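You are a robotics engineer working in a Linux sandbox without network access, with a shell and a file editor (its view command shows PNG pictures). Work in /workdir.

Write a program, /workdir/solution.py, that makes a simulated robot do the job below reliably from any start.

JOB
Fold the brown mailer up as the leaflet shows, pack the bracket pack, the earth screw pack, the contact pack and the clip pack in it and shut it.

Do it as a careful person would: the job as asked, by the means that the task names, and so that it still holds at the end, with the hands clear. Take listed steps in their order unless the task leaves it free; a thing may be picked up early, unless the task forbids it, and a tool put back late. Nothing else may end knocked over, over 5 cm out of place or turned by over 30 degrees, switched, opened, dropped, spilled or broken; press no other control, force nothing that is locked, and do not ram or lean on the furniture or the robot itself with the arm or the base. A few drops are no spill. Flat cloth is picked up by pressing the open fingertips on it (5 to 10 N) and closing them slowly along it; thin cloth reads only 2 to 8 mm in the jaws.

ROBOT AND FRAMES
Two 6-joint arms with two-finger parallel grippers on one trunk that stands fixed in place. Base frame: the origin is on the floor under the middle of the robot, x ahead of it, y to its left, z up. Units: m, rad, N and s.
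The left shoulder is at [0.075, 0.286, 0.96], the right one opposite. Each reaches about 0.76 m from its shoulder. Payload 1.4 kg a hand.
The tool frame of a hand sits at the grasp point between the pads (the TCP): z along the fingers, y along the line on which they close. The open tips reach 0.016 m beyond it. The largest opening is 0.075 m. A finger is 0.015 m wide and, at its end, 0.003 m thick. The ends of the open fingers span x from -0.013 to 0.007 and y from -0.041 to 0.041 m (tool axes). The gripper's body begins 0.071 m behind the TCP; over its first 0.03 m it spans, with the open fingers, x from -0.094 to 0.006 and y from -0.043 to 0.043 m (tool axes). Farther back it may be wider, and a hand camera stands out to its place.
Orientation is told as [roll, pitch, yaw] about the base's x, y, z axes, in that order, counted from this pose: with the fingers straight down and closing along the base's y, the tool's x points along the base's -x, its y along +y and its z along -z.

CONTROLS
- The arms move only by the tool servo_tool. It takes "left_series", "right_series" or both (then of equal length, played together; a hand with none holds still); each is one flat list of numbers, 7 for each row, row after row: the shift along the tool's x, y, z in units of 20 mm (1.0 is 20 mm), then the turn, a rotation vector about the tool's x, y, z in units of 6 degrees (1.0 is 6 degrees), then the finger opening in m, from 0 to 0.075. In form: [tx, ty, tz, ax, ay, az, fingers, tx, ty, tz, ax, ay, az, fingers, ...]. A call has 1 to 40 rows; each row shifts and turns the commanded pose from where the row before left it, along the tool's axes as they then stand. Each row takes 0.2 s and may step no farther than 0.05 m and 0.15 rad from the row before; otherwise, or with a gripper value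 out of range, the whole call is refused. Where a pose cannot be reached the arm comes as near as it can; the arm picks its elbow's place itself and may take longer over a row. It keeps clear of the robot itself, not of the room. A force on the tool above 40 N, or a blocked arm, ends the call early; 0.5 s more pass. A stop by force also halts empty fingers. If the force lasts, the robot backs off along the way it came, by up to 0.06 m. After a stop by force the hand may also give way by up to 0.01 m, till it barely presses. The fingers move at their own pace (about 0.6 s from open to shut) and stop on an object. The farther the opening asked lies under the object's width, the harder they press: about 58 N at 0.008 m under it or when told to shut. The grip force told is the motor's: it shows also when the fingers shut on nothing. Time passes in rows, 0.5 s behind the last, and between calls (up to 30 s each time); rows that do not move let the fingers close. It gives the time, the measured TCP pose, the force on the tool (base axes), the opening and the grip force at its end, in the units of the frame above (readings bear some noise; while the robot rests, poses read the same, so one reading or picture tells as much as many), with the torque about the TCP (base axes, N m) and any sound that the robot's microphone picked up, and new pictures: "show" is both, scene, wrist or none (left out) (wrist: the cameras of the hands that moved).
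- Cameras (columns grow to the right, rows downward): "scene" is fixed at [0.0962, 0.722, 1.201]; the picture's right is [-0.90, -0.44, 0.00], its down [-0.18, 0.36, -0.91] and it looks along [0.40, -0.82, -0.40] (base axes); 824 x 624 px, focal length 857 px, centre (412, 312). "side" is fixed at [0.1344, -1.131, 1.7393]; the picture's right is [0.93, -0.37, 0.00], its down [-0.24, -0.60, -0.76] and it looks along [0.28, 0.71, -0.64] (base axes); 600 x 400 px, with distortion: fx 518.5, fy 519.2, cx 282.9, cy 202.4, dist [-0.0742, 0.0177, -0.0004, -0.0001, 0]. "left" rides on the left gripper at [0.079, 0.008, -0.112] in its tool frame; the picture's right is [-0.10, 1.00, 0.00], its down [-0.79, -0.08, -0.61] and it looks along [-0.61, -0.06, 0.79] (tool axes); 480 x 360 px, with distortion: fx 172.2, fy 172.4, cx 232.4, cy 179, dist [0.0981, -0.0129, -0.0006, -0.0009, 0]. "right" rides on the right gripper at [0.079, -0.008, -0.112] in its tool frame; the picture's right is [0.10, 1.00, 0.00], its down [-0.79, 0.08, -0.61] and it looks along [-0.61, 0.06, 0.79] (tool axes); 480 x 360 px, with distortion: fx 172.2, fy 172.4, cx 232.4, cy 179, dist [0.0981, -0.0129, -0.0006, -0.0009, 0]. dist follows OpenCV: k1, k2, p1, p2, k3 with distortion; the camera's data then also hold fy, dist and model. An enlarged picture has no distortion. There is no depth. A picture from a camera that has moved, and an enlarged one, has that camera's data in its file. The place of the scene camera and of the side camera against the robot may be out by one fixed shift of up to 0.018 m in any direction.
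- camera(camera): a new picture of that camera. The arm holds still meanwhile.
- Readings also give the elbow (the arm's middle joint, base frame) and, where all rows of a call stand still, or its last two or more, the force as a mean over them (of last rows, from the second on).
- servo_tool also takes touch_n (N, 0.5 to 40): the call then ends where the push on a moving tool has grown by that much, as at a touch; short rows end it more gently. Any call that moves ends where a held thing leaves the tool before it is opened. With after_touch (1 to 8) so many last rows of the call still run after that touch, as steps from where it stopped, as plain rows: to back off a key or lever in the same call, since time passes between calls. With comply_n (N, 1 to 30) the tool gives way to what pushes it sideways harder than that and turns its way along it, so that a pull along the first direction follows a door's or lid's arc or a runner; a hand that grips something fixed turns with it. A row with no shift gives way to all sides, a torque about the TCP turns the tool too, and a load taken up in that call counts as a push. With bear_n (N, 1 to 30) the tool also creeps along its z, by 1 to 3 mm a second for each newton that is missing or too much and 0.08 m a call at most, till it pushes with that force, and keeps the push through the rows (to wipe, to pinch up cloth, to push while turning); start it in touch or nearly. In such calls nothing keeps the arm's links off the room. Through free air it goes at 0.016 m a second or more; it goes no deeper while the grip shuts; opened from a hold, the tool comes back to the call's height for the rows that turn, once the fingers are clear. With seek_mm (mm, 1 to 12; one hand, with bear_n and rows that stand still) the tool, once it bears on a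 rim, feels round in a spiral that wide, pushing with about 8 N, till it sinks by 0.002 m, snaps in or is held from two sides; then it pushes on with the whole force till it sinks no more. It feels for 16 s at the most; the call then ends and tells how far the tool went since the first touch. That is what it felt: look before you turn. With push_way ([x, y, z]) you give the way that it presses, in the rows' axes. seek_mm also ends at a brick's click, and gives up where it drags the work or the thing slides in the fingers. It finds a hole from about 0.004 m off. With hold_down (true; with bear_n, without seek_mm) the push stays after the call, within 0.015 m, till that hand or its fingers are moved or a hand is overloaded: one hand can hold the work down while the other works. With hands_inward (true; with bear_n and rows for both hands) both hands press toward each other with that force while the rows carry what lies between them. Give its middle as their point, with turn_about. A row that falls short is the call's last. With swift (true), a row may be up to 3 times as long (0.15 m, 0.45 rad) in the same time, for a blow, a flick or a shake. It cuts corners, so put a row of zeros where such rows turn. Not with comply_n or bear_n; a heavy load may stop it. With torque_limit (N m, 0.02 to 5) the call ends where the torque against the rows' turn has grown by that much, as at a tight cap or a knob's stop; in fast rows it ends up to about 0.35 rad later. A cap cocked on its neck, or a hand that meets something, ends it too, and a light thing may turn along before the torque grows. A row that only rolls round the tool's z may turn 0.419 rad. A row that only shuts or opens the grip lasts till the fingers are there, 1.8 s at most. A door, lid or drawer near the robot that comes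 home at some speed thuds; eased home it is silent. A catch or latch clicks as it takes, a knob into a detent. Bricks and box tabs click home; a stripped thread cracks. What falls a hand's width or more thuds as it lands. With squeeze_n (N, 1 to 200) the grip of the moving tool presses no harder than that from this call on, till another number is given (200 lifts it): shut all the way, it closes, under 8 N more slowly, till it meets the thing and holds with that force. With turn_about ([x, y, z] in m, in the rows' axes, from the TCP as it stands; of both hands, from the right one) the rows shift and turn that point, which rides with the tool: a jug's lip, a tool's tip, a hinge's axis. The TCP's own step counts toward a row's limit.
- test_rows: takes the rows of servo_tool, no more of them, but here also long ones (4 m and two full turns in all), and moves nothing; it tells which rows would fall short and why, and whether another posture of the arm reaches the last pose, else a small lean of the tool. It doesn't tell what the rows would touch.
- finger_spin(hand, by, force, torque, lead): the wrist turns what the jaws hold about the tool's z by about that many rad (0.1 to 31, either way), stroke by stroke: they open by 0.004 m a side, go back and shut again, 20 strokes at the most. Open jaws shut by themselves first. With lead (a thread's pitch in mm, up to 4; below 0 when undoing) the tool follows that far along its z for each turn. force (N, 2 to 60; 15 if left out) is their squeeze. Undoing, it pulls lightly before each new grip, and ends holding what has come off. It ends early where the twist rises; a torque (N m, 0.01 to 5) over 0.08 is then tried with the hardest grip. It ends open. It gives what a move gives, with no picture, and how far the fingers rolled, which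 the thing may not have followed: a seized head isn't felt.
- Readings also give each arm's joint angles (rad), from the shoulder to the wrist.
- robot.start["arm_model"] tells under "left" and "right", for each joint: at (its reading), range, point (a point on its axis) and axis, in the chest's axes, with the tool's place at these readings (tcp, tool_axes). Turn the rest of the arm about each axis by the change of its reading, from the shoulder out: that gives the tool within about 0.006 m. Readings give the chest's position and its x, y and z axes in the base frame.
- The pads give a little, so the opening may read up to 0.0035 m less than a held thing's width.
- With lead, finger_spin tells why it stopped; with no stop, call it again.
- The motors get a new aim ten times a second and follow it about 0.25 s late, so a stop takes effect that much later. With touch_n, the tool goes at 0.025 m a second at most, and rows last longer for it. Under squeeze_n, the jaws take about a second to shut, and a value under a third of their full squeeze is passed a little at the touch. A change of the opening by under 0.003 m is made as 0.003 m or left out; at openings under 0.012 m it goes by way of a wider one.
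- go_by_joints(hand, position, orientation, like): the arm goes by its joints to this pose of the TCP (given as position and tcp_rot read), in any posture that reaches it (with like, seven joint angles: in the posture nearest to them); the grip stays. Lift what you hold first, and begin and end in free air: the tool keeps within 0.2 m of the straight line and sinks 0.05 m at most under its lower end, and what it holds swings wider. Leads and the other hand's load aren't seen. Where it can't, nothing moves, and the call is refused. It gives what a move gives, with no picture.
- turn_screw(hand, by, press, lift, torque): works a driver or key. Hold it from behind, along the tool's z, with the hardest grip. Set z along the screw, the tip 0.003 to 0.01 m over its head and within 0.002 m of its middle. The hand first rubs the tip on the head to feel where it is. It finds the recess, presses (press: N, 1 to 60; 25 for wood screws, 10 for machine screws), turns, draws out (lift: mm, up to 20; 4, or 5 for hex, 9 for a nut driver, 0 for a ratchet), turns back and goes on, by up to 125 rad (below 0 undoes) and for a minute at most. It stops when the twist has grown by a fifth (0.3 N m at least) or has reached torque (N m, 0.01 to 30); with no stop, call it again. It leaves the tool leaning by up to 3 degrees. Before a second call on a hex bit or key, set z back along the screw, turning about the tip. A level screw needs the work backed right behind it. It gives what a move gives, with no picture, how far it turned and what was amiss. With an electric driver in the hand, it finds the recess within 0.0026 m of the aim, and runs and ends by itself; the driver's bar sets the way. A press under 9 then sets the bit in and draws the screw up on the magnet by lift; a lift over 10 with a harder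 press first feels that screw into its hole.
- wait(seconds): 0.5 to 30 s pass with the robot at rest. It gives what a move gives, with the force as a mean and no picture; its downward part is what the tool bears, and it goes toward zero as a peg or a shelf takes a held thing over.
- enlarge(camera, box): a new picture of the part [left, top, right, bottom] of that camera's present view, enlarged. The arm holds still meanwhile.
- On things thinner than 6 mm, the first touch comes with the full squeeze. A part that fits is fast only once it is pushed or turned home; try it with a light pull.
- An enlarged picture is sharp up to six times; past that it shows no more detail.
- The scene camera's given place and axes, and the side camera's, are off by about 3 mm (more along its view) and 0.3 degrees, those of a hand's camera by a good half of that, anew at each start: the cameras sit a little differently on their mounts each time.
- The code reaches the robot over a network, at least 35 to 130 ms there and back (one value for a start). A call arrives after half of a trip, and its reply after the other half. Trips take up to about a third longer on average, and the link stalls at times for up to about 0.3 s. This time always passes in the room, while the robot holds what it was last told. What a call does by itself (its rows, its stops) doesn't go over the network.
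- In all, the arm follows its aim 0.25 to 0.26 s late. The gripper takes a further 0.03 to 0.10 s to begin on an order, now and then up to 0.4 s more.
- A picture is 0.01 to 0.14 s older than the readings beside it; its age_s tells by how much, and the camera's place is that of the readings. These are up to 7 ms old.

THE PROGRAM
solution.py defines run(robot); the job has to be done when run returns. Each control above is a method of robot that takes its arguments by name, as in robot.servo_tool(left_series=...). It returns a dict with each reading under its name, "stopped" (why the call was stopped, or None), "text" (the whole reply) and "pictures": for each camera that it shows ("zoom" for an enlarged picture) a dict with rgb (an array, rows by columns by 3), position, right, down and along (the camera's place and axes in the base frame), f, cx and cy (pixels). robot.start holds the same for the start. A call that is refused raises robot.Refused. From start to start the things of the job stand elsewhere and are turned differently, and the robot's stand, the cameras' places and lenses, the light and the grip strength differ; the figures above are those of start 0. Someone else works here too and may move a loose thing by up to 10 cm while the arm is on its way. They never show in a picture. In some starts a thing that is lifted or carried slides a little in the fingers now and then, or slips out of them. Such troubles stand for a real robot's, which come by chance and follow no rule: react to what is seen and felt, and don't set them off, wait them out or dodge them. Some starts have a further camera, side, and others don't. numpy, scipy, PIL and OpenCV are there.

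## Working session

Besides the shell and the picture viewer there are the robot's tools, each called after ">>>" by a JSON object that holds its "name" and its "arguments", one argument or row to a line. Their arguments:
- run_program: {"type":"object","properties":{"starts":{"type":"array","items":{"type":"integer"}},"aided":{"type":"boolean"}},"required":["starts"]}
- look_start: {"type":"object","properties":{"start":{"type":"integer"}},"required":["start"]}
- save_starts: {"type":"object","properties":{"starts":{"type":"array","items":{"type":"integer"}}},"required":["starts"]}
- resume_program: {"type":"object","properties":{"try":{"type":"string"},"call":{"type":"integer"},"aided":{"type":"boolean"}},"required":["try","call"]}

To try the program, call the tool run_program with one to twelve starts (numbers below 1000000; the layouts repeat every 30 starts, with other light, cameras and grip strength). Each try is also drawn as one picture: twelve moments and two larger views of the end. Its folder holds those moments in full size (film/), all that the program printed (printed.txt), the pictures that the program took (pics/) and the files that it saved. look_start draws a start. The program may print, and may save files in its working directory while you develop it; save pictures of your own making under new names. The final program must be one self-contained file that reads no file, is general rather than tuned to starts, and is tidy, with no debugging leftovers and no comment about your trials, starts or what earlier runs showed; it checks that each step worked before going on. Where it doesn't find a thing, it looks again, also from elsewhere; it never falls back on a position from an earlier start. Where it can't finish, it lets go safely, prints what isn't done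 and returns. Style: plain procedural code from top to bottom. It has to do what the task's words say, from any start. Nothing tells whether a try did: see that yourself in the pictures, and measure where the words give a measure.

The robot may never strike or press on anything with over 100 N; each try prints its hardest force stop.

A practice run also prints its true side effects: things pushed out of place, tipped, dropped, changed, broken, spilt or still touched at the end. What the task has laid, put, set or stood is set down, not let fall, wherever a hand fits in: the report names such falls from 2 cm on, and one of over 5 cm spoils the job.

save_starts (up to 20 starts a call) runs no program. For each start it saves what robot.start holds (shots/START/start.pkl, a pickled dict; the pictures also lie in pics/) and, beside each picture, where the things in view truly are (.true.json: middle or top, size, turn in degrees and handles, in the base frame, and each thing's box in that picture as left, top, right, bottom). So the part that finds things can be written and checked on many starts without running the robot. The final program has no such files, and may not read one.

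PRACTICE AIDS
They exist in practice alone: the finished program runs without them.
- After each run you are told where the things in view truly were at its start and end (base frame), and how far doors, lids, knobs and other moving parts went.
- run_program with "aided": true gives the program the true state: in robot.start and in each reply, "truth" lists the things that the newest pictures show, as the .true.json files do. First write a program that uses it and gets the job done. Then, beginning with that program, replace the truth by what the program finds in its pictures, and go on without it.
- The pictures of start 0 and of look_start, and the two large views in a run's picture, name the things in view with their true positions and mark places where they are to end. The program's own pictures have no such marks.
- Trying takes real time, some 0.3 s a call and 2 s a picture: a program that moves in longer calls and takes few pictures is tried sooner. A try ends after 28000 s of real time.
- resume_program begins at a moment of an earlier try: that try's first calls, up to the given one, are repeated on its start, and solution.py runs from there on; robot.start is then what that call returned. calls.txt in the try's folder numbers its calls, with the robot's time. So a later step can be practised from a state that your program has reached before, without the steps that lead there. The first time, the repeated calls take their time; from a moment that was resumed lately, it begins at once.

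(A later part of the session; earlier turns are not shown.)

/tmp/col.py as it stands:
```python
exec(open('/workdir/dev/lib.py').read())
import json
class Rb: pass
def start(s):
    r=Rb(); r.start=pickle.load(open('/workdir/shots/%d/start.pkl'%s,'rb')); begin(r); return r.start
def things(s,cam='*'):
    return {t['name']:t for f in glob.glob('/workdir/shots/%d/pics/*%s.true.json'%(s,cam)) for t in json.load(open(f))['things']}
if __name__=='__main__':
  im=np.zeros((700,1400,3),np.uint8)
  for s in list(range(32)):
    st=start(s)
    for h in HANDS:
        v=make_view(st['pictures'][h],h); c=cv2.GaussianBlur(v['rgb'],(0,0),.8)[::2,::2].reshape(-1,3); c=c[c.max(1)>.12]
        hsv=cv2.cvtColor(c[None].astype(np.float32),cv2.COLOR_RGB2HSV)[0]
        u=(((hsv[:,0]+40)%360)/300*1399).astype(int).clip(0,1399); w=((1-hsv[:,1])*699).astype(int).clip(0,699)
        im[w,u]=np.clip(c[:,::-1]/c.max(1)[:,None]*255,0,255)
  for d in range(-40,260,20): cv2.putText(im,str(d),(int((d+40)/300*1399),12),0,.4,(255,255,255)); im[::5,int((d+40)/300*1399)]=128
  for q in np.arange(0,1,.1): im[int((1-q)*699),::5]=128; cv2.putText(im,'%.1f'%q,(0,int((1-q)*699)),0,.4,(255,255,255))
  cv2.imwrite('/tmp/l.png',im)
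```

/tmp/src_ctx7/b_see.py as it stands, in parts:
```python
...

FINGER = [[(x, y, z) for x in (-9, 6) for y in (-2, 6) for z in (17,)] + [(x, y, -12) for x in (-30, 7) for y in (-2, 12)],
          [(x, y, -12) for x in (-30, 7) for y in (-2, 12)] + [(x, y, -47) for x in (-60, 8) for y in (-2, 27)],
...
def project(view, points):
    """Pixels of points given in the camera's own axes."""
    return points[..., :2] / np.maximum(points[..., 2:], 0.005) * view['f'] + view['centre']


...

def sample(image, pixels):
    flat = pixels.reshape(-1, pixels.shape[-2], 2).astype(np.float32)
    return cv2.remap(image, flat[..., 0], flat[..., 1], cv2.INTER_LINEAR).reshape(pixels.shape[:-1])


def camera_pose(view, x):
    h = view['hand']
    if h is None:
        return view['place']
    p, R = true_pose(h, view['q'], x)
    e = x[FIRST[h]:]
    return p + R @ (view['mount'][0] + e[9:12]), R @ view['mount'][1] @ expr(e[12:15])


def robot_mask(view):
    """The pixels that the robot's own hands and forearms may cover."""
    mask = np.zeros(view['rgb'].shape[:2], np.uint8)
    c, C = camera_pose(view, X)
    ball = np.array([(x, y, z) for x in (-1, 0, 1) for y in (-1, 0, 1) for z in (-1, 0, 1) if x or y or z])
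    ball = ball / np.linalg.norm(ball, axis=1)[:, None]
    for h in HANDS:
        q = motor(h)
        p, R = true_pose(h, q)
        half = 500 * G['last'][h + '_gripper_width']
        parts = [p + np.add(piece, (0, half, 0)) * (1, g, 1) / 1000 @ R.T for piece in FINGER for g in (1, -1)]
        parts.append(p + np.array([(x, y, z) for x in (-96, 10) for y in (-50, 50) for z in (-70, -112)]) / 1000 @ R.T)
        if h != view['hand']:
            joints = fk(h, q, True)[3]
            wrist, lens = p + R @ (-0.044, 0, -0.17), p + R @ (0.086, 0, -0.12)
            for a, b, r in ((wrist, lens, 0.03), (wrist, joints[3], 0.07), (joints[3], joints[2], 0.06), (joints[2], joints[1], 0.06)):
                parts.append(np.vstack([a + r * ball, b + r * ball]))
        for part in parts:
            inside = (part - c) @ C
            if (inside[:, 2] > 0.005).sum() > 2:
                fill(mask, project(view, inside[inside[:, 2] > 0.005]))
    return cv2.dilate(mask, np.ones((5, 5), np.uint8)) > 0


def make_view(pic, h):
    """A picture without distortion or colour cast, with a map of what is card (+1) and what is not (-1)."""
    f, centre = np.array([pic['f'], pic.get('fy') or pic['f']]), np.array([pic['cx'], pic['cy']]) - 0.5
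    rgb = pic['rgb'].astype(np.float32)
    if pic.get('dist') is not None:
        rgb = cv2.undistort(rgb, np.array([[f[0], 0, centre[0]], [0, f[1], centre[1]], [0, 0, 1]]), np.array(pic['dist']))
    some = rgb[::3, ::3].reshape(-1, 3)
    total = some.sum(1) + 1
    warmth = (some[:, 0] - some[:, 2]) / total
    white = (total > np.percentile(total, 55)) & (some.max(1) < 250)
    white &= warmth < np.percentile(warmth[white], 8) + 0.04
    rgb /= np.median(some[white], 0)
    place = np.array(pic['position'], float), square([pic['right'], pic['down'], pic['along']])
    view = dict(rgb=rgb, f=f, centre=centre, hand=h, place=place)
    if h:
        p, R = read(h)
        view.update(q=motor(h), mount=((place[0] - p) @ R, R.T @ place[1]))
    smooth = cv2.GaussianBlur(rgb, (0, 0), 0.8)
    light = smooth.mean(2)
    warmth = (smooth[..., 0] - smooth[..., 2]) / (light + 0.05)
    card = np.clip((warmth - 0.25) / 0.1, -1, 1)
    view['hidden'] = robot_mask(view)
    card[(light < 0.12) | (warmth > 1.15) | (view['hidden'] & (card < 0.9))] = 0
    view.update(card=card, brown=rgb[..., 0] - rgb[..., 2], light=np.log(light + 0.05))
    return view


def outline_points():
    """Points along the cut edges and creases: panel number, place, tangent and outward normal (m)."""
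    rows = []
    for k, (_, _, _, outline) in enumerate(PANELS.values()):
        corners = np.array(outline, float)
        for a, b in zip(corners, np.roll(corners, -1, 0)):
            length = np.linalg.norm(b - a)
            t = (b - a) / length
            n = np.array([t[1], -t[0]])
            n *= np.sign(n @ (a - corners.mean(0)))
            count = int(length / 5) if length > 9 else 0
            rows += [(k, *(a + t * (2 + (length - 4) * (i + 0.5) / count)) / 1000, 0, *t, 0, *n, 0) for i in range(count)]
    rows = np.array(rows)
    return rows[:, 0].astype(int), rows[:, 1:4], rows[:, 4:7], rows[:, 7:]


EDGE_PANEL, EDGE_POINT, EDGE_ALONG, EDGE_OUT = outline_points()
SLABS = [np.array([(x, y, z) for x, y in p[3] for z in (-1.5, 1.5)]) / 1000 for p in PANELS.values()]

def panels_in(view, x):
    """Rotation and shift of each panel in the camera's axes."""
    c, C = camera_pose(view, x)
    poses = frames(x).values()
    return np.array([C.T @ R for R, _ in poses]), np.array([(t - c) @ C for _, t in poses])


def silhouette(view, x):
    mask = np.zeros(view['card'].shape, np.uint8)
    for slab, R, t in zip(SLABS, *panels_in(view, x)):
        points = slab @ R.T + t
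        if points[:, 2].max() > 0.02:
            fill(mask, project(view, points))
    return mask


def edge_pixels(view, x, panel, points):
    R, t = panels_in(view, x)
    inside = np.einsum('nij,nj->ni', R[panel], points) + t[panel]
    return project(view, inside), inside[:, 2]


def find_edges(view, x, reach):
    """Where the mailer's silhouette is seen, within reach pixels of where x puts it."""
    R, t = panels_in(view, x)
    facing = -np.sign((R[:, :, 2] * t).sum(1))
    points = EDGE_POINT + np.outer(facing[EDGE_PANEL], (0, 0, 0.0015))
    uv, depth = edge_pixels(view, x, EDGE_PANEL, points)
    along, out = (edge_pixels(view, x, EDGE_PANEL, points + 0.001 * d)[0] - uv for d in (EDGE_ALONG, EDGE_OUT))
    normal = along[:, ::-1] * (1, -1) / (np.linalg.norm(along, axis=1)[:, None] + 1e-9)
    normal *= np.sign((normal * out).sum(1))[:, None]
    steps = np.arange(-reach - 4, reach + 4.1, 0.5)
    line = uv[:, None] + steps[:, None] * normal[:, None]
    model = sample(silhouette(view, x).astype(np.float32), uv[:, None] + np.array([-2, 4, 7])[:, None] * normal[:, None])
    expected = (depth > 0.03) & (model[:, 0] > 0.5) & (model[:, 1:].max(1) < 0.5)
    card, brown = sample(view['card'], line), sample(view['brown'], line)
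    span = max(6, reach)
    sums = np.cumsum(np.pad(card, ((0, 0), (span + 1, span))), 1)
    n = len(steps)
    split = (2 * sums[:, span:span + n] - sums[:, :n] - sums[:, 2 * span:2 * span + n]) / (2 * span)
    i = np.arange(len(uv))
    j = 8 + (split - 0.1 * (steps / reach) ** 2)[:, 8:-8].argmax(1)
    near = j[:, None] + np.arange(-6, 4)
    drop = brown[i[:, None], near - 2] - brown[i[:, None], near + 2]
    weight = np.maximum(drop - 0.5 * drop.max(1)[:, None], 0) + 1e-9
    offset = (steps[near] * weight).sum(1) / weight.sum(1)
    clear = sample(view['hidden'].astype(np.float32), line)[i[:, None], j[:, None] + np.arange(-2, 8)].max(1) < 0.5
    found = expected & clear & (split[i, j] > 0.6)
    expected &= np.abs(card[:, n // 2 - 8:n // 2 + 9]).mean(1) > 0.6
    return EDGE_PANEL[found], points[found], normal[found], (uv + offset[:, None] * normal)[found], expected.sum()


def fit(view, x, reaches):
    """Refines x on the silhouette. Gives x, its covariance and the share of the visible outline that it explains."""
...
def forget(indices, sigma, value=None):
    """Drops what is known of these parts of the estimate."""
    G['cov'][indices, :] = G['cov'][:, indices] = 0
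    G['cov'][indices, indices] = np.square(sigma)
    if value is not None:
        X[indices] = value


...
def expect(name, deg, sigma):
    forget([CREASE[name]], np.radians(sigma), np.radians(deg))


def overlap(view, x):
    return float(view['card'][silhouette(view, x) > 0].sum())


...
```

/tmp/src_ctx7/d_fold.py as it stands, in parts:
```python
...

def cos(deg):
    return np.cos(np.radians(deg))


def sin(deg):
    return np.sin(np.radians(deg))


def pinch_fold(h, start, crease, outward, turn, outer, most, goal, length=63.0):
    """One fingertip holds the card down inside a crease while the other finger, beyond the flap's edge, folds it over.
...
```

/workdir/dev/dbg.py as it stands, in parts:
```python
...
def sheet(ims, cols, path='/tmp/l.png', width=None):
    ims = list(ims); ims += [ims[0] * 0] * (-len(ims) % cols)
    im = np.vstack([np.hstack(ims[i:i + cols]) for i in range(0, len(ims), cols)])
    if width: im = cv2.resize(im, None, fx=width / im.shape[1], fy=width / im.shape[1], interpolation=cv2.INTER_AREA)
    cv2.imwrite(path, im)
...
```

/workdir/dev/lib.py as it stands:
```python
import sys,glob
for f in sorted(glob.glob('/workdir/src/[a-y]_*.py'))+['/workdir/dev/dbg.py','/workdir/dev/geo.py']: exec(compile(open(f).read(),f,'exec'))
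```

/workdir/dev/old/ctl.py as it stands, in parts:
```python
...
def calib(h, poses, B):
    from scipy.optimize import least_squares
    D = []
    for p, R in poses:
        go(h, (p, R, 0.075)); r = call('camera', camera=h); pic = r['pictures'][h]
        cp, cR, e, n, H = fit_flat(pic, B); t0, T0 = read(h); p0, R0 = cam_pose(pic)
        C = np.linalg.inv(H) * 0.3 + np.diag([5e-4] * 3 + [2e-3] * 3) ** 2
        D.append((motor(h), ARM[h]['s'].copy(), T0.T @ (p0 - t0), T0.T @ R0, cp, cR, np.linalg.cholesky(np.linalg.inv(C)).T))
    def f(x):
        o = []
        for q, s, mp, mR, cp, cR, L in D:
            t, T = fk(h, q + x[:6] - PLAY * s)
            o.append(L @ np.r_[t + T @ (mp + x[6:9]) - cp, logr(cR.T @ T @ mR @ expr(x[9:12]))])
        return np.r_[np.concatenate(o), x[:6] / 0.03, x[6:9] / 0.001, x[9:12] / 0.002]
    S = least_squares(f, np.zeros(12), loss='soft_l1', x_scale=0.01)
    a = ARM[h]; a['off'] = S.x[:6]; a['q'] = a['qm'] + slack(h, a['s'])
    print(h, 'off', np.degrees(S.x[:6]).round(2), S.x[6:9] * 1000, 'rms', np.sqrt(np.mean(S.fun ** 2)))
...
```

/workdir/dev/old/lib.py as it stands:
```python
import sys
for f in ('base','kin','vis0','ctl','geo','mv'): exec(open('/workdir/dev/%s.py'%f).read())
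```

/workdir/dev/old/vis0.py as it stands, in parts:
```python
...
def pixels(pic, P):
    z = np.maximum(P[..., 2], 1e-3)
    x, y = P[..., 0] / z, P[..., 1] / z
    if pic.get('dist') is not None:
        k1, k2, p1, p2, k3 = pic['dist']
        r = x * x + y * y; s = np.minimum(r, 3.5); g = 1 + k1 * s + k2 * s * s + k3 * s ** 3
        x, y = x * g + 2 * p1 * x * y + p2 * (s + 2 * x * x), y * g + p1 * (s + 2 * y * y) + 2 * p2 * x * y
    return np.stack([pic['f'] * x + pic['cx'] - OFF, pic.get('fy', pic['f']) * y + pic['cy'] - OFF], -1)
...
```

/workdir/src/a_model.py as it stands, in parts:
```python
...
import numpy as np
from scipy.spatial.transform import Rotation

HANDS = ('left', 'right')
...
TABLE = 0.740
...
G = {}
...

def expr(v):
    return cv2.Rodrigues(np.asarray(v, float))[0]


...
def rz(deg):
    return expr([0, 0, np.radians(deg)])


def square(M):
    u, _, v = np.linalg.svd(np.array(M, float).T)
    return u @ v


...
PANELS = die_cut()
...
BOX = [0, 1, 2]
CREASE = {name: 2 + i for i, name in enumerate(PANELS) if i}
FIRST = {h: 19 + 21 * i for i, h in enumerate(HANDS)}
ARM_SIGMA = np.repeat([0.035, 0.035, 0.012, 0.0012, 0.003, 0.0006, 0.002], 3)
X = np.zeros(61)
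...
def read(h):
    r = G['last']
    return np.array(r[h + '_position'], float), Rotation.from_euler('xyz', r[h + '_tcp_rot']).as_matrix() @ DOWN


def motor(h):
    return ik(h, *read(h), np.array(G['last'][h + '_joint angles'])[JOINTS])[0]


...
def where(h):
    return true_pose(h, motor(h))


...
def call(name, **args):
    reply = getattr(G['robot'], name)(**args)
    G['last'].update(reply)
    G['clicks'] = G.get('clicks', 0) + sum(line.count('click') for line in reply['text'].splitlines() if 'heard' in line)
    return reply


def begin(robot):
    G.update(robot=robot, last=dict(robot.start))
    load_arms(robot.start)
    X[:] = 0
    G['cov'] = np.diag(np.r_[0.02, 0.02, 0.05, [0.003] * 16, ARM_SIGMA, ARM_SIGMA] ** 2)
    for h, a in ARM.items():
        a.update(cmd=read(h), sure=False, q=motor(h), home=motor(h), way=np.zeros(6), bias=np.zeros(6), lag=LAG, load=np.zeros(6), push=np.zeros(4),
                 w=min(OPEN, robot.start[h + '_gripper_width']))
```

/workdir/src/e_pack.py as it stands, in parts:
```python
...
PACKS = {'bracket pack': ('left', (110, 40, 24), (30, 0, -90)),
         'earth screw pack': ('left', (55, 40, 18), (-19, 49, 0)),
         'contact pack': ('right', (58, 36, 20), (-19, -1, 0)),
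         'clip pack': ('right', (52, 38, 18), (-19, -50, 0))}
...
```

View /tmp/l.png

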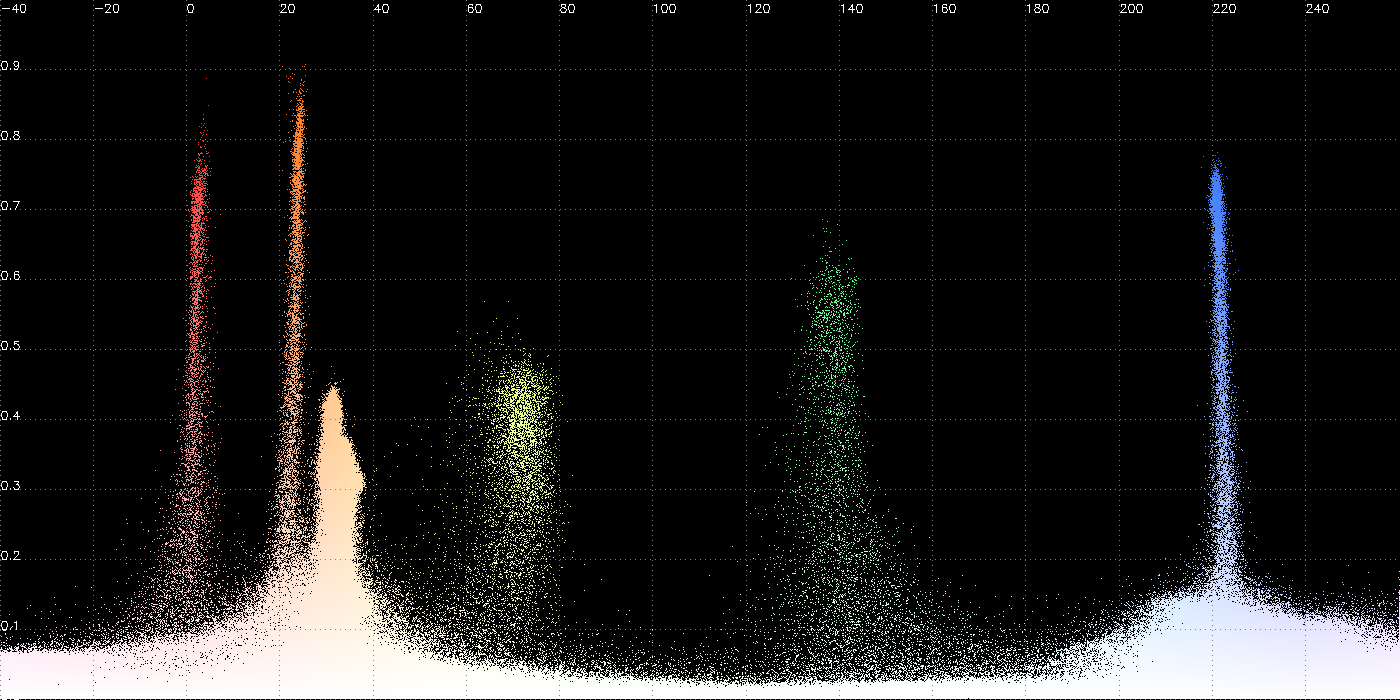

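```bash
cd /workdir; cp -r src src_ctx8; python - <<'E'
s=open('src/b_see.py').read()
s=s.replace('''    rgb = pic['rgb'].astype(np.float32)
    if pic.get('dist') is not None:
        rgb = cv2.undistort(rgb, np.array([[f[0], 0, centre[0]], [0, f[1], centre[1]], [0, 0, 1]]), np.array(pic['dist']))
''','''    lens = np.array([[f[0], 0, centre[0]], [0, f[1], centre[1]], [0, 0, 1]])
    rgb = cv2.undistort(pic['rgb'].astype(np.float32) + 0.01, lens, np.array(pic.get('dist', np.zeros(5))))
    blank = np.pad(rgb[1:-1, 1:-1, 0] == 0, 1, constant_values=True)
''')
a=s.index("    place = np.array(pic['position'], float)"); b=s.index("def outline_points")
s=s[:a]+'''    p, R = read(h)
    mount = (pic['position'] - p) @ R, R.T @ square([pic['right'], pic['down'], pic['along']])
    view = dict(rgb=rgb, f=f, centre=centre, hand=h, q=motor(h), mount=mount)
    view['hidden'] = cv2.dilate(robot_mask(view) | blank, np.ones((5, 5), np.uint8)) > 0
    smooth = cv2.GaussianBlur(rgb, (0, 0), 0.8)
    light = smooth.mean(2)
    warmth = (smooth[..., 0] - smooth[..., 2]) / (light + 0.05)
    card = np.clip((warmth - 0.25) / 0.1, -1, 1)
    card[(light < 0.12) | (warmth > 1.15) | (view['hidden'] & (card < 0.9))] = 0
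    gy, gx = np.gradient(np.log(light + 0.05))
    view.update(card=card, brown=rgb[..., 0] - rgb[..., 2], hsv=cv2.cvtColor(smooth, cv2.COLOR_RGB2HSV),
                slopes=[cv2.GaussianBlur(g, (0, 0), 1.0) for g in (gx * gx, gx * gy, gy * gy)])
    return view


'''+s[b:]
s=s.replace('''    h = view['hand']
    if h is None:
        return view['place']
''','''    h = view['hand']
''').replace("    return cv2.dilate(mask, np.ones((5, 5), np.uint8)) > 0\n","    return mask\n")
s=s.replace('''def sample(image, pixels):
    flat = pixels.reshape(-1, pixels.shape[-2], 2).astype(np.float32)
    return cv2.remap(image, flat''','''def sample(image, pixels):
    flat = pixels.reshape(-1, pixels.shape[-2], 2).astype(np.float32)
    return cv2.remap(image.astype(np.float32), flat''').replace("silhouette(view, x).astype(np.float32)","silhouette(view, x)").replace("view['hidden'].astype(np.float32)","view['hidden']")
s=s.replace('''EDGE_PANEL, EDGE_POINT, EDGE_ALONG, EDGE_OUT = outline_points()
''','''def inner_points():
    """Points spread over the panels: panel number and place (m)."""
    grid = np.array([(x, y, 0) for x in range(-117, 305, 18) for y in range(-225, 235, 18)]) / 1000
    panel, index = np.nonzero([(grid @ normals.T < offsets).all(1) for normals, offsets in BOUNDS])
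    return panel, grid[index]


EDGE_PANEL, EDGE_POINT, EDGE_ALONG, EDGE_OUT = outline_points()
BOUNDS = [(EDGE_OUT[EDGE_PANEL == k], (EDGE_OUT * EDGE_POINT).sum(1)[EDGE_PANEL == k]) for k in range(len(PANELS))]
INNER_PANEL, INNER_POINT = inner_points()
''')
s=s.replace('''        for a, b in zip(corners, np.roll(corners, -1, 0)):''','''        for a, b in zip(corners, np.roll(corners, -1, 0)):''').replace("count = int(length / 5) if length > 9 else 0","count = max(1, int(length / 5))")
a=s.index("def overlap(")
s=s[:a]+'''def covered(points, R, t):
    """Which of these points (in the camera's axes) lie behind a panel."""
    hidden = np.zeros(len(points), bool)
    for (normals, offsets), axes, origin in zip(BOUNDS, R, t):
        eye, local = -origin @ axes, (points - origin) @ axes
        beyond = np.flatnonzero(local[:, 2] * np.sign(eye[2]) < -0.002)
        hit = eye + (local[beyond] - eye) * (eye[2] / (eye[2] - local[beyond, 2:]))
        hidden[beyond] |= (hit @ normals.T < offsets).all(1)
    return hidden


def evidence(view, x):
    """How well the picture bears out x: card within its silhouette and contrast across its visible edges."""
    R, t = panels_in(view, x)
    points = placed(R, t, EDGE_PANEL, EDGE_POINT)
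    uv = project(view, points)
    du, dv = (project(view, placed(R, t, EDGE_PANEL, EDGE_POINT + 0.005 * EDGE_ALONG)) - uv).T
    a, b, c = (sample(slope, uv) for slope in view['slopes'])
    length = np.hypot(du, dv) + 1e-9
    across, along = a * dv * dv - 2 * b * du * dv + c * du * du, a * du * du + 2 * b * du * dv + c * dv * dv
    contrast = np.sqrt(np.maximum(across - along / 2, 0)) / length
    visible = ~covered(points, R, t) & (points[:, 2] > 0.03) & (sample(~view['hidden'], uv) > 0.5)
    edges = ((contrast / (contrast + 0.04) - 0.4) * np.minimum(length, 8))[visible].sum()
    return edges + 0.06 * view['card'][silhouette(view, x) > 0].sum()


def scan(view, x, name):
    """Tries a crease at all angles, and puts the one that the picture bears out into x and into the estimate."""
    i, degs, scores = CREASE[name], np.arange(-30, 130, 2.0), []
    for deg in degs:
        x[i] = np.radians(deg)
        scores.append(evidence(view, x) - 3 * np.log1p((x[i] - X[i]) ** 2 / G['cov'][i, i]))
    weights = np.exp((scores - max(scores)) / 1.5) * (np.abs(degs - degs[np.argmax(scores)]) < 15)
    best = np.average(degs, weights=weights)
    expect(name, best, np.hypot(1.5, np.average((degs - best) ** 2, weights=weights) ** 0.5))
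    x[i] = X[i]


def search(view, spread, turn):
    """Looks for the mailer up to spread (m) and turn (degrees) from where it was, and makes that the estimate."""
    c, C = camera_pose(view, X)
    R, t = panels_in(view, X)
    points = placed(R, t, INNER_PANEL, INNER_POINT)
    weight = ~covered(points, R, t) * np.abs((R[INNER_PANEL, :, 2] * points).sum(1)) / np.linalg.norm(points, axis=1)
    points = points @ C.T + c - (X[0], X[1], 0)
    steps = np.arange(-spread, spread + 0.001, 0.0125)
    places = np.array([(X[0] + dx, X[1] + dy, 0) for dx in steps for dy in steps])
    tries = []
    for deg in np.arange(-turn, turn + 1, 6):
        scores = sample(view['card'], project(view, (points @ rz(deg).T + places[:, None] - c) @ C)) @ weight
        tries.append((scores.max(), *places[scores.argmax(), :2], X[2] + np.radians(deg)))
    forget(BOX, (0.05, 0.05, 0.2))
    fits = []
    for _, *place in sorted(tries, reverse=True)[:5]:
        X[BOX] = place
        fits.append(fit(view, X, REACHES)[0])
    X[BOX] = max(fits, key=lambda x: evidence(view, x))[BOX]
    X[2] = (X[2] + np.pi) % (2 * np.pi) - np.pi


def study(view, spread=0.125, turn=42):
    """Updates the estimate from one wrist picture; tells whether the picture fits it."""
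    slack = list(range(FIRST[view['hand']] + 15, FIRST[view['hand']] + 21))
    forget(slack, ARM_SIGMA[15:], 0)
    before = X.copy(), G['cov'].copy()
    doubtful = [name for name, i in CREASE.items() if G['cov'][i, i] > np.radians(3.5) ** 2]
    for afresh in (False, True):
        if afresh:
            search(view, spread, turn)
        x, cov, share = fit(view, X, REACHES)
        if doubtful:
            for name in doubtful:
                scan(view, x, name)
            x, cov, share = fit(view, x, REACHES[3:])
        surprise = (x - X) @ np.linalg.solve(G['cov'], x - X)
        G['share'], G['surprise'] = share, surprise  # dev
        if share > 0.6 and surprise < 150:
            X[:], G['cov'] = x, cov
            return True
        X[:], G['cov'] = before[0], before[1].copy()
    return False


def picture(h):
    G['view'] = make_view(call('camera', camera=h)['pictures'][h], h)
    return G['view']


def look(h, **search_range):
    return study(picture(h), **search_range)


def table_front(view):
    """The x of the table's front edge, where its light top ends against the floor."""
    c, C = camera_pose(view, X)
    xs, ys = np.arange(0.1, 0.38, 0.004), np.arange(-0.5, 0.5, 0.01)
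    uv = project(view, (np.array([[(x, y, TABLE) for x in xs] for y in ys]) - c) @ C)
    red, green, blue = (np.log(sample(view['rgb'][..., i], uv) + 0.02) for i in range(3))
    white = 4 * green - 1.5 * (red + blue)
    bare = (sample(~view['hidden'], uv) > 0.99) & (sample(view['hsv'][..., 1], uv) < 0.25)
    rise = (np.clip(white[:, 6:] - white[:, :-6], -0.3, 0.3) * bare[:, 6:] * bare[:, :-6]).sum(0)
    return xs[3 + rise.argmax()] if rise.max() > 4 else 0.14


def on_level(view, pixel, z):
    """The point at height z that a pixel shows."""
    c, C = camera_pose(view, X)
    ray = C @ np.r_[(pixel - view['centre']) / view['f'], 1]
    return c + ray * (z - c[2]) / min(ray[2], -1e-3)


def blobs(view, hues):
    """The pixels of each patch of strong colour within these hues, the largest first."""
    hue, strength, light = view['hsv'].transpose(2, 0, 1)
    mask = ((hue - hues[0]) % 360 < hues[1] - hues[0]) & (strength > 0.3) & (light > 0.08)
    count, labels = cv2.connectedComponents(cv2.dilate(mask.astype(np.uint8), np.ones((3, 3), np.uint8)))
    cores = np.bincount(labels[mask & (strength > (0.42 if hues[0] > 90 else 0.6))], minlength=count)
    return [np.argwhere(mask & (labels == k))[:, ::-1] for k in np.argsort(-cores)[:3] if cores[k] > 8]


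def fit_block(view, pixels, size):
    """Fits a block of this size (mm), lying on the table, into a patch's outline.

    Gives its x, y and yaw (degrees), the misfit (pixels) and the share of the outline that nothing hides."""
    c, C = camera_pose(view, X)
    ways = np.array([(cos(deg), sin(deg)) for deg in range(0, 360, 10)])
    extent = pixels @ ways.T
    clear = sample(~view['hidden'], pixels[extent.argmax(0)] + ways) > 0.99
    corners = np.array([(x, y, z) for x in (-0.5, 0.5) for y in (-0.5, 0.5) for z in (0, 1)]) * size / 1000

    def miss(place):
        uv = project(view, (corners @ rz(place[2]).T + (*place[:2], TABLE) - c) @ C)
        beyond = (uv @ ways.T).max(0) - extent.max(0) - 0.3
        return np.where(clear | (beyond < 0), beyond, 0.05 * beyond)

    x, y, _ = on_level(view, pixels.mean(0), TABLE + size[2] / 2000)
    best = min((least_squares(miss, (x, y, yaw), x_scale=(0.01, 0.01, 20)) for yaw in (10, 55, 100, 145)), key=lambda r: r.cost)
    return best.x, np.sqrt(np.mean(best.fun ** 2)), clear.mean()
'''
s=s.replace('''def edge_pixels(view, x, panel, points):
    R, t = panels_in(view, x)
    inside = np.einsum('nij,nj->ni', R[panel], points) + t[panel]
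''','''def placed(R, t, panel, points):
    return np.einsum('nij,nj->ni', R[panel], points) + t[panel]


def edge_pixels(view, x, panel, points):
    inside = placed(*panels_in(view, x), panel, points)
''')
s=s.replace('''FINGER = [[''','''REACHES = (30, 22, 15, 10, 6, 4, 3, 3)
FINGER = [[''')
open('src/b_see.py','w').write(s)
s=open('src/a_model.py').read()
s=s.replace("from scipy.spatial","from scipy.optimize import least_squares\nfrom scipy.spatial")
s=s.replace('''def expr(v):''','''def cos(deg):
    return np.cos(np.radians(deg))


def sin(deg):
    return np.sin(np.radians(deg))


def expr(v):''')
s=s.replace("    X[:] = 0\n","    X[:] = 0\n    X[0] = 0.4\n")
open('src/a_model.py','w').write(s)
s=open('src/d_fold.py').read()
s=s.replace('''def cos(deg):
    return np.cos(np.radians(deg))


def sin(deg):
    return np.sin(np.radians(deg))


''','')
open('src/d_fold.py','w').write(s)
E
cat > /tmp/t0.py <<'E'
exec(open('/tmp/col.py').read().split("if __name__")[0])
import time
HUES={'bracket pack':(205,235),'earth screw pack':(120,160),'contact pack':(14,27.5),'clip pack':(-12,11)}
for s in map(int,sys.argv[1:]):
    st=start(s); T=things(s); m=T['brown mailer']; tb=np.array([*m['centre'][:2],np.radians((m['yaw']+270)%360-180)])
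    for h in HANDS:
        t0=time.time(); v=make_view(st['pictures'][h],h)
        if h=='left' or not ok: search(v,.25,177)
        ok=study(v)
        out=''
        for n in PACKS:
            for b in blobs(v,HUES[n]):
                p,mis,cl=fit_block(v,b,PACKS[n][1]); t=T[n]
                d=(p[:2]-X[:2])@rz(np.degrees(X[2]))[:2,:2]-(t['centre'][:2]-tb[:2])@rz(np.degrees(tb[2]))[:2,:2]
                out+=' %s(%.0f,%.0f,%.0f m%.1f c%.1f)'%(n[:2],*d*1000,(p[2]-t['yaw']-np.degrees(X[2]-tb[2])+90)%180-90,mis,cl)
        print(s,h[0],int(ok),'%.2f %3.0f'%(G['share'],G['surprise']),((X[:3]-tb)*[1000,1000,57.3]).round(),'F%.3f'%table_front(v),'%.1fs'%(time.time()-t0),out)
E
(python /tmp/t0.py $(seq 0 14) > /tmp/o1 2>&1 & python /tmp/t0.py $(seq 15 29) > /tmp/o2 2>&1; wait; cat /tmp/o1 /tmp/o2)
```

```text
0 l 1 0.96   0 [-4. -7. -2.] F0.300 6.1s  br(2,4,3 m0.4 c0.5) co(1,-1,-5 m1.0 c1.0) cl(0,-0,1 m1.0 c1.0)
0 r 1 0.92   1 [ 5. -1.  0.] F0.308 0.4s  br(1,-4,1 m2.1 c1.0) ea(7,-10,-8 m1.4 c0.6) co(4,-3,-48 m1.4 c0.7) cl(-10,5,-22 m5.0 c1.0)
1 l 1 0.92   5 [21.  5. -2.] F0.276 7.2s  br(-31,2,8 m0.4 c0.0) ea(-12,-5,-17 m4.8 c1.0) co(1,2,1 m0.8 c1.0) cl(0,3,-3 m1.7 c1.0)
1 r 1 0.94   1 [12. -2. -4.] F0.256 0.4s  br(-4,-0,1 m1.9 c1.0) ea(-3,-3,86 m2.4 c1.0) co(5,-2,3 m0.5 c0.7) cl(2,-1,1 m0.9 c1.0)
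2 l 1 0.95   1 [ 6.  4. -1.] F0.264 7.5s  br(2,0,0 m0.5 c1.0) co(-0,1,-1 m0.8 c0.4) cl(1,6,-9 m1.1 c1.0)
2 r 1 0.96   1 [ 7.  5. -1.] F0.252 0.5s  br(-2,-3,2 m2.0 c1.0) ea(-0,1,-7 m2.3 c1.0) co(-0,-0,0 m0.6 c1.0) cl(-0,-0,-0 m1.1 c1.0)
3 l 1 0.95   1 [12.  7.  2.] F0.184 7.6s  br(1,1,2 m0.7 c1.0) ea(-4,-1,9 m2.9 c1.0) co(1,0,-4 m0.9 c1.0)
3 r 1 0.95   0 [7. 4. 1.] F0.172 0.7s  br(5,4,-1 m3.3 c0.6) ea(-3,-2,-4 m3.2 c1.0) co(-0,-2,0 m0.6 c1.0) cl(-0,-2,-1 m0.8 c1.0)
4 l 1 0.96   1 [-0. -4. -2.] F0.208 7.3s  br(2,1,-1 m1.1 c1.0) ea(2,-14,4 m6.6 c1.0) co(14,-6,88 m0.8 c0.3) cl(-8,-1,-8 m1.0 c0.4)
4 r 1 0.93   3 [ 2. -5. -1.] F0.208 0.6s  br(32,13,-47 m1.6 c0.2) ea(-7,-12,9 m3.8 c0.5) co(-3,-1,-1 m0.7 c1.0) cl(-13,-19,-36 m0.5 c0.0)
5 l 1 0.94   2 [10. 13.  1.] F0.260 6.4s  br(2,2,2 m0.8 c1.0) ea(-5,-12,81 m2.1 c0.6) co(-3,1,-7 m1.5 c0.6) cl(-1,3,-13 m1.6 c1.0)
5 r 1 0.91   1 [ 2.  5. -0.] F0.248 0.6s  br(53,14,-89 m1.1 c0.4) ea(1,-2,0 m3.1 c1.0) co(-1,-1,-2 m1.0 c1.0) cl(-2,1,-0 m2.3 c1.0)
6 l 1 0.94   0 [-0.  1. -0.] F0.208 6.5s  br(1,4,2 m0.8 c1.0) ea(-16,15,4 m3.0 c0.5)
6 r 1 0.94   2 [1. 0. 1.] F0.344 0.4s  ea(-2,-0,1 m2.3 c1.0) co(-1,-0,0 m0.5 c1.0) cl(0,-0,-0 m0.5 c1.0)
7 l 1 0.95   2 [ 6. 13.  3.] F0.256 6.9s  br(-1,-4,-0 m0.8 c1.0) ea(-5,-16,33 m5.3 c1.0) co(3,0,4 m0.8 c1.0) cl(6,-0,-1 m0.1 c0.1)
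7 r 1 0.93   5 [2. 2. 1.] F0.140 0.4s  co(4,-1,1 m0.6 c1.0) cl(1,3,9 m1.5 c0.6)
8 l 1 0.90   2 [-7.  1. -1.] F0.260 6.7s  br(4,1,0 m0.7 c1.0) ea(-10,-1,-22 m4.8 c1.0) co(0,-1,1 m1.0 c1.0)
8 r 1 0.91   1 [6. 3. 0.] F0.260 0.5s  ea(1,-3,-68 m2.3 c1.0) co(-10,4,-13 m1.9 c0.6) cl(-6,-0,11 m2.4 c1.0)
9 l 1 0.89   0 [ 6. -0.  1.] F0.264 5.2s  br(2,-2,-1 m1.1 c1.0)
9 r 1 0.95   6 [-4.  1.  1.] F0.256 0.4s  br(-5,-1,5 m1.6 c0.5) ea(-4,0,-59 m1.2 c0.4) co(6,-1,0 m0.4 c1.0) cl(3,-0,-1 m0.6 c1.0)
10 l 1 0.90   0 [ 9. 17.  4.] F0.324 7.5s  br(-1,3,1 m0.9 c1.0) ea(-5,-2,-7 m3.5 c1.0) co(6,4,6 m0.7 c0.6) cl(7,7,-75 m1.2 c0.6)
10 r 1 0.93   1 [1. 7. 2.] F0.312 0.4s  br(48,-5,90 m1.0 c0.1) ea(-3,-1,8 m2.1 c1.0) co(3,-0,1 m0.4 c1.0) cl(-7,10,9 m2.0 c0.5)
11 l 1 0.94   1 [ 1. -2. -1.] F0.184 7.4s  br(-4,0,0 m0.4 c1.0) ea(-11,13,1 m6.4 c1.0)
11 r 1 0.98   1 [ 5. -1. -0.] F0.140 0.4s  co(2,9,3 m1.2 c0.0) cl(2,1,-2 m1.7 c0.9)
12 l 1 0.96   1 [10.  8.  1.] F0.308 7.8s  br(-0,-9,-10 m1.2 c0.6) ea(0,-1,-0 m1.8 c1.0) co(0,2,-0 m1.6 c1.0) cl(1,4,-5 m1.3 c1.0)
12 r 1 0.60   2 [ 7.  1. -0.] F0.312 0.3s  co(4,2,-6 m0.6 c0.7)
13 l 1 0.96   3 [15.  6.  1.] F0.360 7.4s  br(-6,2,-3 m2.4 c0.5) ea(1,5,-9 m2.1 c0.8) co(1,-4,-12 m0.9 c0.6)
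13 r 1 0.93   4 [ 1.  0. -1.] F0.204 0.4s  ea(-10,-2,87 m0.4 c0.4) co(3,-1,0 m0.6 c1.0) cl(3,-2,0 m1.0 c1.0)
14 l 1 0.93   0 [ 4.  2. -0.] F0.208 7.6s  br(1,0,2 m0.8 c1.0) ea(-16,-10,-22 m2.1 c0.5) co(3,-3,14 m1.1 c0.3) cl(-1,0,4 m1.1 c1.0)
14 r 1 0.96   1 [6. 2. 0.] F0.216 0.4s  br(48,19,90 m1.8 c0.4) ea(1,-2,-5 m2.4 c1.0) co(-1,1,-0 m0.7 c1.0) cl(-10,-6,5 m0.2 c0.0)
15 l 1 0.95   1 [11. -1.  3.] F0.140 6.9s  ea(-1,2,1 m1.2 c1.0)
15 r 1 0.96   1 [ 6. -2.  2.] F0.164 0.5s  ea(-5,-3,-3 m2.8 c1.0) co(3,-1,1 m0.4 c1.0) cl(2,-1,-3 m0.7 c1.0)
16 l 1 0.96   1 [13. -1. -3.] F0.216 7.3s  br(-2,1,3 m0.7 c1.0) ea(-2,-3,-12 m1.8 c0.6) co(-1,3,-5 m1.3 c0.6) cl(-3,7,8 m2.8 c0.6)
16 r 1 0.93   2 [ 9.  0. -3.] F0.208 0.4s  br(26,25,-75 m1.4 c0.4) ea(-8,-10,63 m3.8 c1.0) co(3,-2,0 m0.3 c1.0) cl(1,-2,1 m0.6 c1.0)
17 l 1 0.96   4 [10.  6.  4.] F0.172 6.4s  br(-0,1,-0 m0.7 c1.0) ea(-14,-12,-23 m2.1 c0.5) cl(1,-1,1 m0.7 c1.0)
17 r 1 0.96   2 [-4.  1.  1.] F0.140 0.3s  ea(-4,-0,6 m2.9 c0.6) co(0,-0,0 m0.5 c0.6)
18 l 1 0.94   2 [-7.  3.  1.] F0.140 5.4s  br(4,2,0 m0.8 c1.0) ea(-16,-3,76 m8.4 c1.0) co(-0,-1,3 m1.1 c1.0)
18 r 1 0.95   2 [3. 3. 3.] F0.260 0.6s  br(-5,-3,16 m1.0 c0.5) ea(-0,-2,3 m2.6 c1.0) cl(-1,-0,-1 m0.6 c1.0)
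19 l 1 0.95   1 [ 7.  2. -2.] F0.216 7.3s  br(-1,1,1 m1.3 c0.5) ea(1,1,-2 m1.5 c1.0) co(-0,-1,-7 m1.5 c0.7)
19 r 1 0.93   2 [ 6. -2. -2.] F0.140 0.5s  co(2,-1,-2 m0.7 c1.0) cl(-1,-1,-5 m1.5 c0.6)
20 l 1 0.95   0 [2. 2. 1.] F0.248 6.9s  br(2,0,-2 m1.1 c1.0) ea(-21,10,77 m2.3 c0.5) co(-11,9,79 m3.1 c0.7) cl(0,-1,5 m1.4 c1.0)
20 r 1 0.89   3 [ 7. -1.  1.] F0.252 0.5s  br(4,5,1 m0.5 c0.5) ea(-9,-27,64 m1.1 c0.4) co(-2,-2,-3 m2.0 c1.0) cl(2,0,-5 m0.3 c0.4)
21 l 1 0.94   1 [-1. -0. -3.] F0.252 6.7s  br(0,3,2 m0.8 c1.0) ea(-9,-11,4 m2.7 c0.5) co(0,-1,0 m0.6 c0.7)
21 r 1 0.94   2 [ 7. -0. -1.] F0.260 0.5s  br(57,44,63 m1.2 c0.3) ea(-2,-2,-10 m2.8 c1.0) co(0,-1,-0 m0.6 c1.0) cl(0,-2,1 m1.0 c1.0)
22 l 1 0.93   2 [13. -0. -3.] F0.316 6.8s  br(-3,2,1 m1.2 c1.0) ea(-21,4,41 m0.4 c0.0) co(2,1,-4 m1.5 c1.0) cl(4,2,-14 m1.6 c1.0)
22 r 1 0.91   4 [ 9. -0. -2.] F0.308 0.6s  br(36,-29,-83 m0.5 c0.0) br(-32,72,-59 m1.7 c0.4) ea(-4,-7,23 m3.0 c1.0) co(3,-2,3 m0.8 c1.0)
23 l 1 0.93   0 [-11.   0.  -3.] F0.140 7.8s  br(3,3,-1 m0.6 c1.0) ea(-5,-1,-2 m5.2 c1.0) cl(-1,1,-2 m2.0 c1.0)
23 r 1 0.91   3 [3. 0. 0.] F0.204 0.3s  co(-3,1,-2 m0.4 c1.0) cl(-3,-1,-4 m0.2 c0.1)
24 l 1 0.93   1 [ 9. -2. -2.] F0.260 7.4s  br(3,2,1 m0.8 c1.0) ea(5,-16,15 m2.7 c0.5) co(1,-2,-2 m0.4 c0.2) cl(-3,-3,5 m1.5 c0.7)
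24 r 1 0.93   3 [ 5. -6. -1.] F0.252 0.5s  br(-6,-8,-3 m2.8 c0.5) ea(-3,-10,73 m4.2 c1.0) co(-1,-3,-0 m0.8 c1.0) cl(-15,15,38 m2.1 c0.5)
25 l 1 0.96   1 [16.  3.  3.] F0.140 7.4s  br(-1,0,1 m0.7 c0.7) ea(-1,-8,31 m0.7 c0.2) co(-1,0,-3 m1.3 c1.0) cl(-1,0,-6 m1.3 c1.0)
25 r 1 0.95   3 [ 9. -2.  2.] F0.264 0.6s  br(7,7,-11 m1.4 c0.5) ea(-4,-6,75 m3.0 c1.0) co(6,16,-6 m0.3 c0.0) cl(4,-2,-2 m0.3 c0.5)
26 l 1 0.90   0 [ 3. -1.  1.] F0.344 7.3s  br(3,2,0 m1.1 c1.0) ea(1,-0,-1 m1.6 c1.0) co(-1,-2,-2 m0.4 c0.7)
26 r 1 0.97   1 [ 3. -0.  0.] F0.140 0.4s  co(-1,-1,0 m0.4 c1.0) cl(-0,-6,-1 m0.3 c1.0)
27 l 1 0.93   1 [13.  6.  2.] F0.356 7.3s  br(4,1,0 m0.5 c1.0) ea(-12,0,33 m5.7 c1.0) co(-0,-1,2 m1.0 c1.0) cl(1,1,4 m1.3 c1.0)
27 r 1 0.95   2 [6. 0. 1.] F0.348 0.5s  br(33,-15,-42 m1.5 c0.3) ea(-1,-0,74 m2.4 c1.0) co(1,1,-1 m0.5 c1.0) cl(3,1,-5 m0.4 c0.5)
28 l 1 0.95   0 [ 3. 10.  3.] F0.252 7.5s  br(-5,2,-1 m0.6 c1.0) ea(8,10,39 m1.7 c0.4) co(3,1,4 m0.9 c1.0) cl(3,-7,-3 m1.4 c1.0)
28 r 1 0.95   1 [0. 6. 2.] F0.256 0.8s  br(-10,2,-6 m0.7 c0.5) ea(5,2,3 m3.1 c1.0) co(2,-1,-0 m0.7 c1.0) cl(4,-4,1 m0.8 c1.0)
29 l 1 0.90   2 [  3. -10.  -2.] F0.304 6.9s  br(-2,-21,-28 m2.1 c0.6) ea(-4,-5,9 m3.3 c1.0) co(-5,5,-49 m2.1 c1.0) cl(0,0,-3 m1.6 c1.0)
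29 r 1 0.95   3 [10. -2.  1.] F0.316 0.4s  br(-1,-1,6 m1.7 c1.0) co(-6,-16,-75 m0.2 c0.0) cl(4,1,1 m0.4 c0.3)
```

```bash
cd /workdir; cat > /tmp/t1.py <<'E'
exec(open('/tmp/col.py').read().split("if __name__")[0])
HUES={'bracket pack':(205,235),'earth screw pack':(120,160),'contact pack':(14,27.5),'clip pack':(-12,11)}
ims=[]
for s,h in ((0,'right'),(1,'left'),(7,'left'),(8,'left'),(18,'left'),(27,'left')):
    st=start(s); v=make_view(st['pictures'][h],h); T=things(s,h)
    for n in PACKS:
        B=blobs(v,HUES[n])
        im=np.clip(v['rgb'][...,::-1]*200,0,255).astype(np.uint8); m=im.copy()
        for b in B: m[b[:,1],b[:,0]]=(255,0,255)
        c=B[0].mean(0) if B else (0,0)
        ims.append(np.hstack([cv2.resize(cv2.getRectSubPix(i,(70,70),tuple(map(float,c))),None,fx=3.3,fy=3.3,interpolation=0) for i in (im,m)]))
        if B and n[0]=='e':
            x,y=c.astype(int); p=v['hsv'][y-20:y+20,x-20:x+20].reshape(-1,3); p=p[p[:,1]>.3]; print(np.percentile(p,[2,20,50,80,98],axis=0).T.round(2).tolist())
sheet(ims,4)
E
python /tmp/t1.py
```

```text
[[33.51, 137.1, 140.45, 142.58, 144.09], [0.3, 0.3, 0.39, 0.48, 0.53], [0.41, 0.44, 0.51, 0.73, 1.08]]
[[141.81, 142.63, 143.35, 144.56, 148.14], [0.31, 0.39, 0.51, 0.59, 0.61], [0.43, 0.46, 0.54, 0.76, 0.96]]
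[[130.66, 134.38, 137.05, 138.94, 141.03], [0.31, 0.4, 0.55, 0.65, 0.68], [0.21, 0.23, 0.3, 0.52, 0.73]]
[[33.08, 34.01, 34.85, 138.1, 141.28], [0.31, 0.32, 0.33, 0.5, 0.58], [0.56, 0.61, 0.96, 0.99, 1.0]]
[[131.18, 135.62, 137.81, 139.25, 141.82], [0.3, 0.35, 0.42, 0.5, 0.52], [0.27, 0.35, 0.43, 0.51, 0.64]]
[[133.83, 138.08, 139.32, 140.39, 142.87], [0.31, 0.36, 0.45, 0.54, 0.56], [0.31, 0.42, 0.51, 0.62, 0.8]]
```

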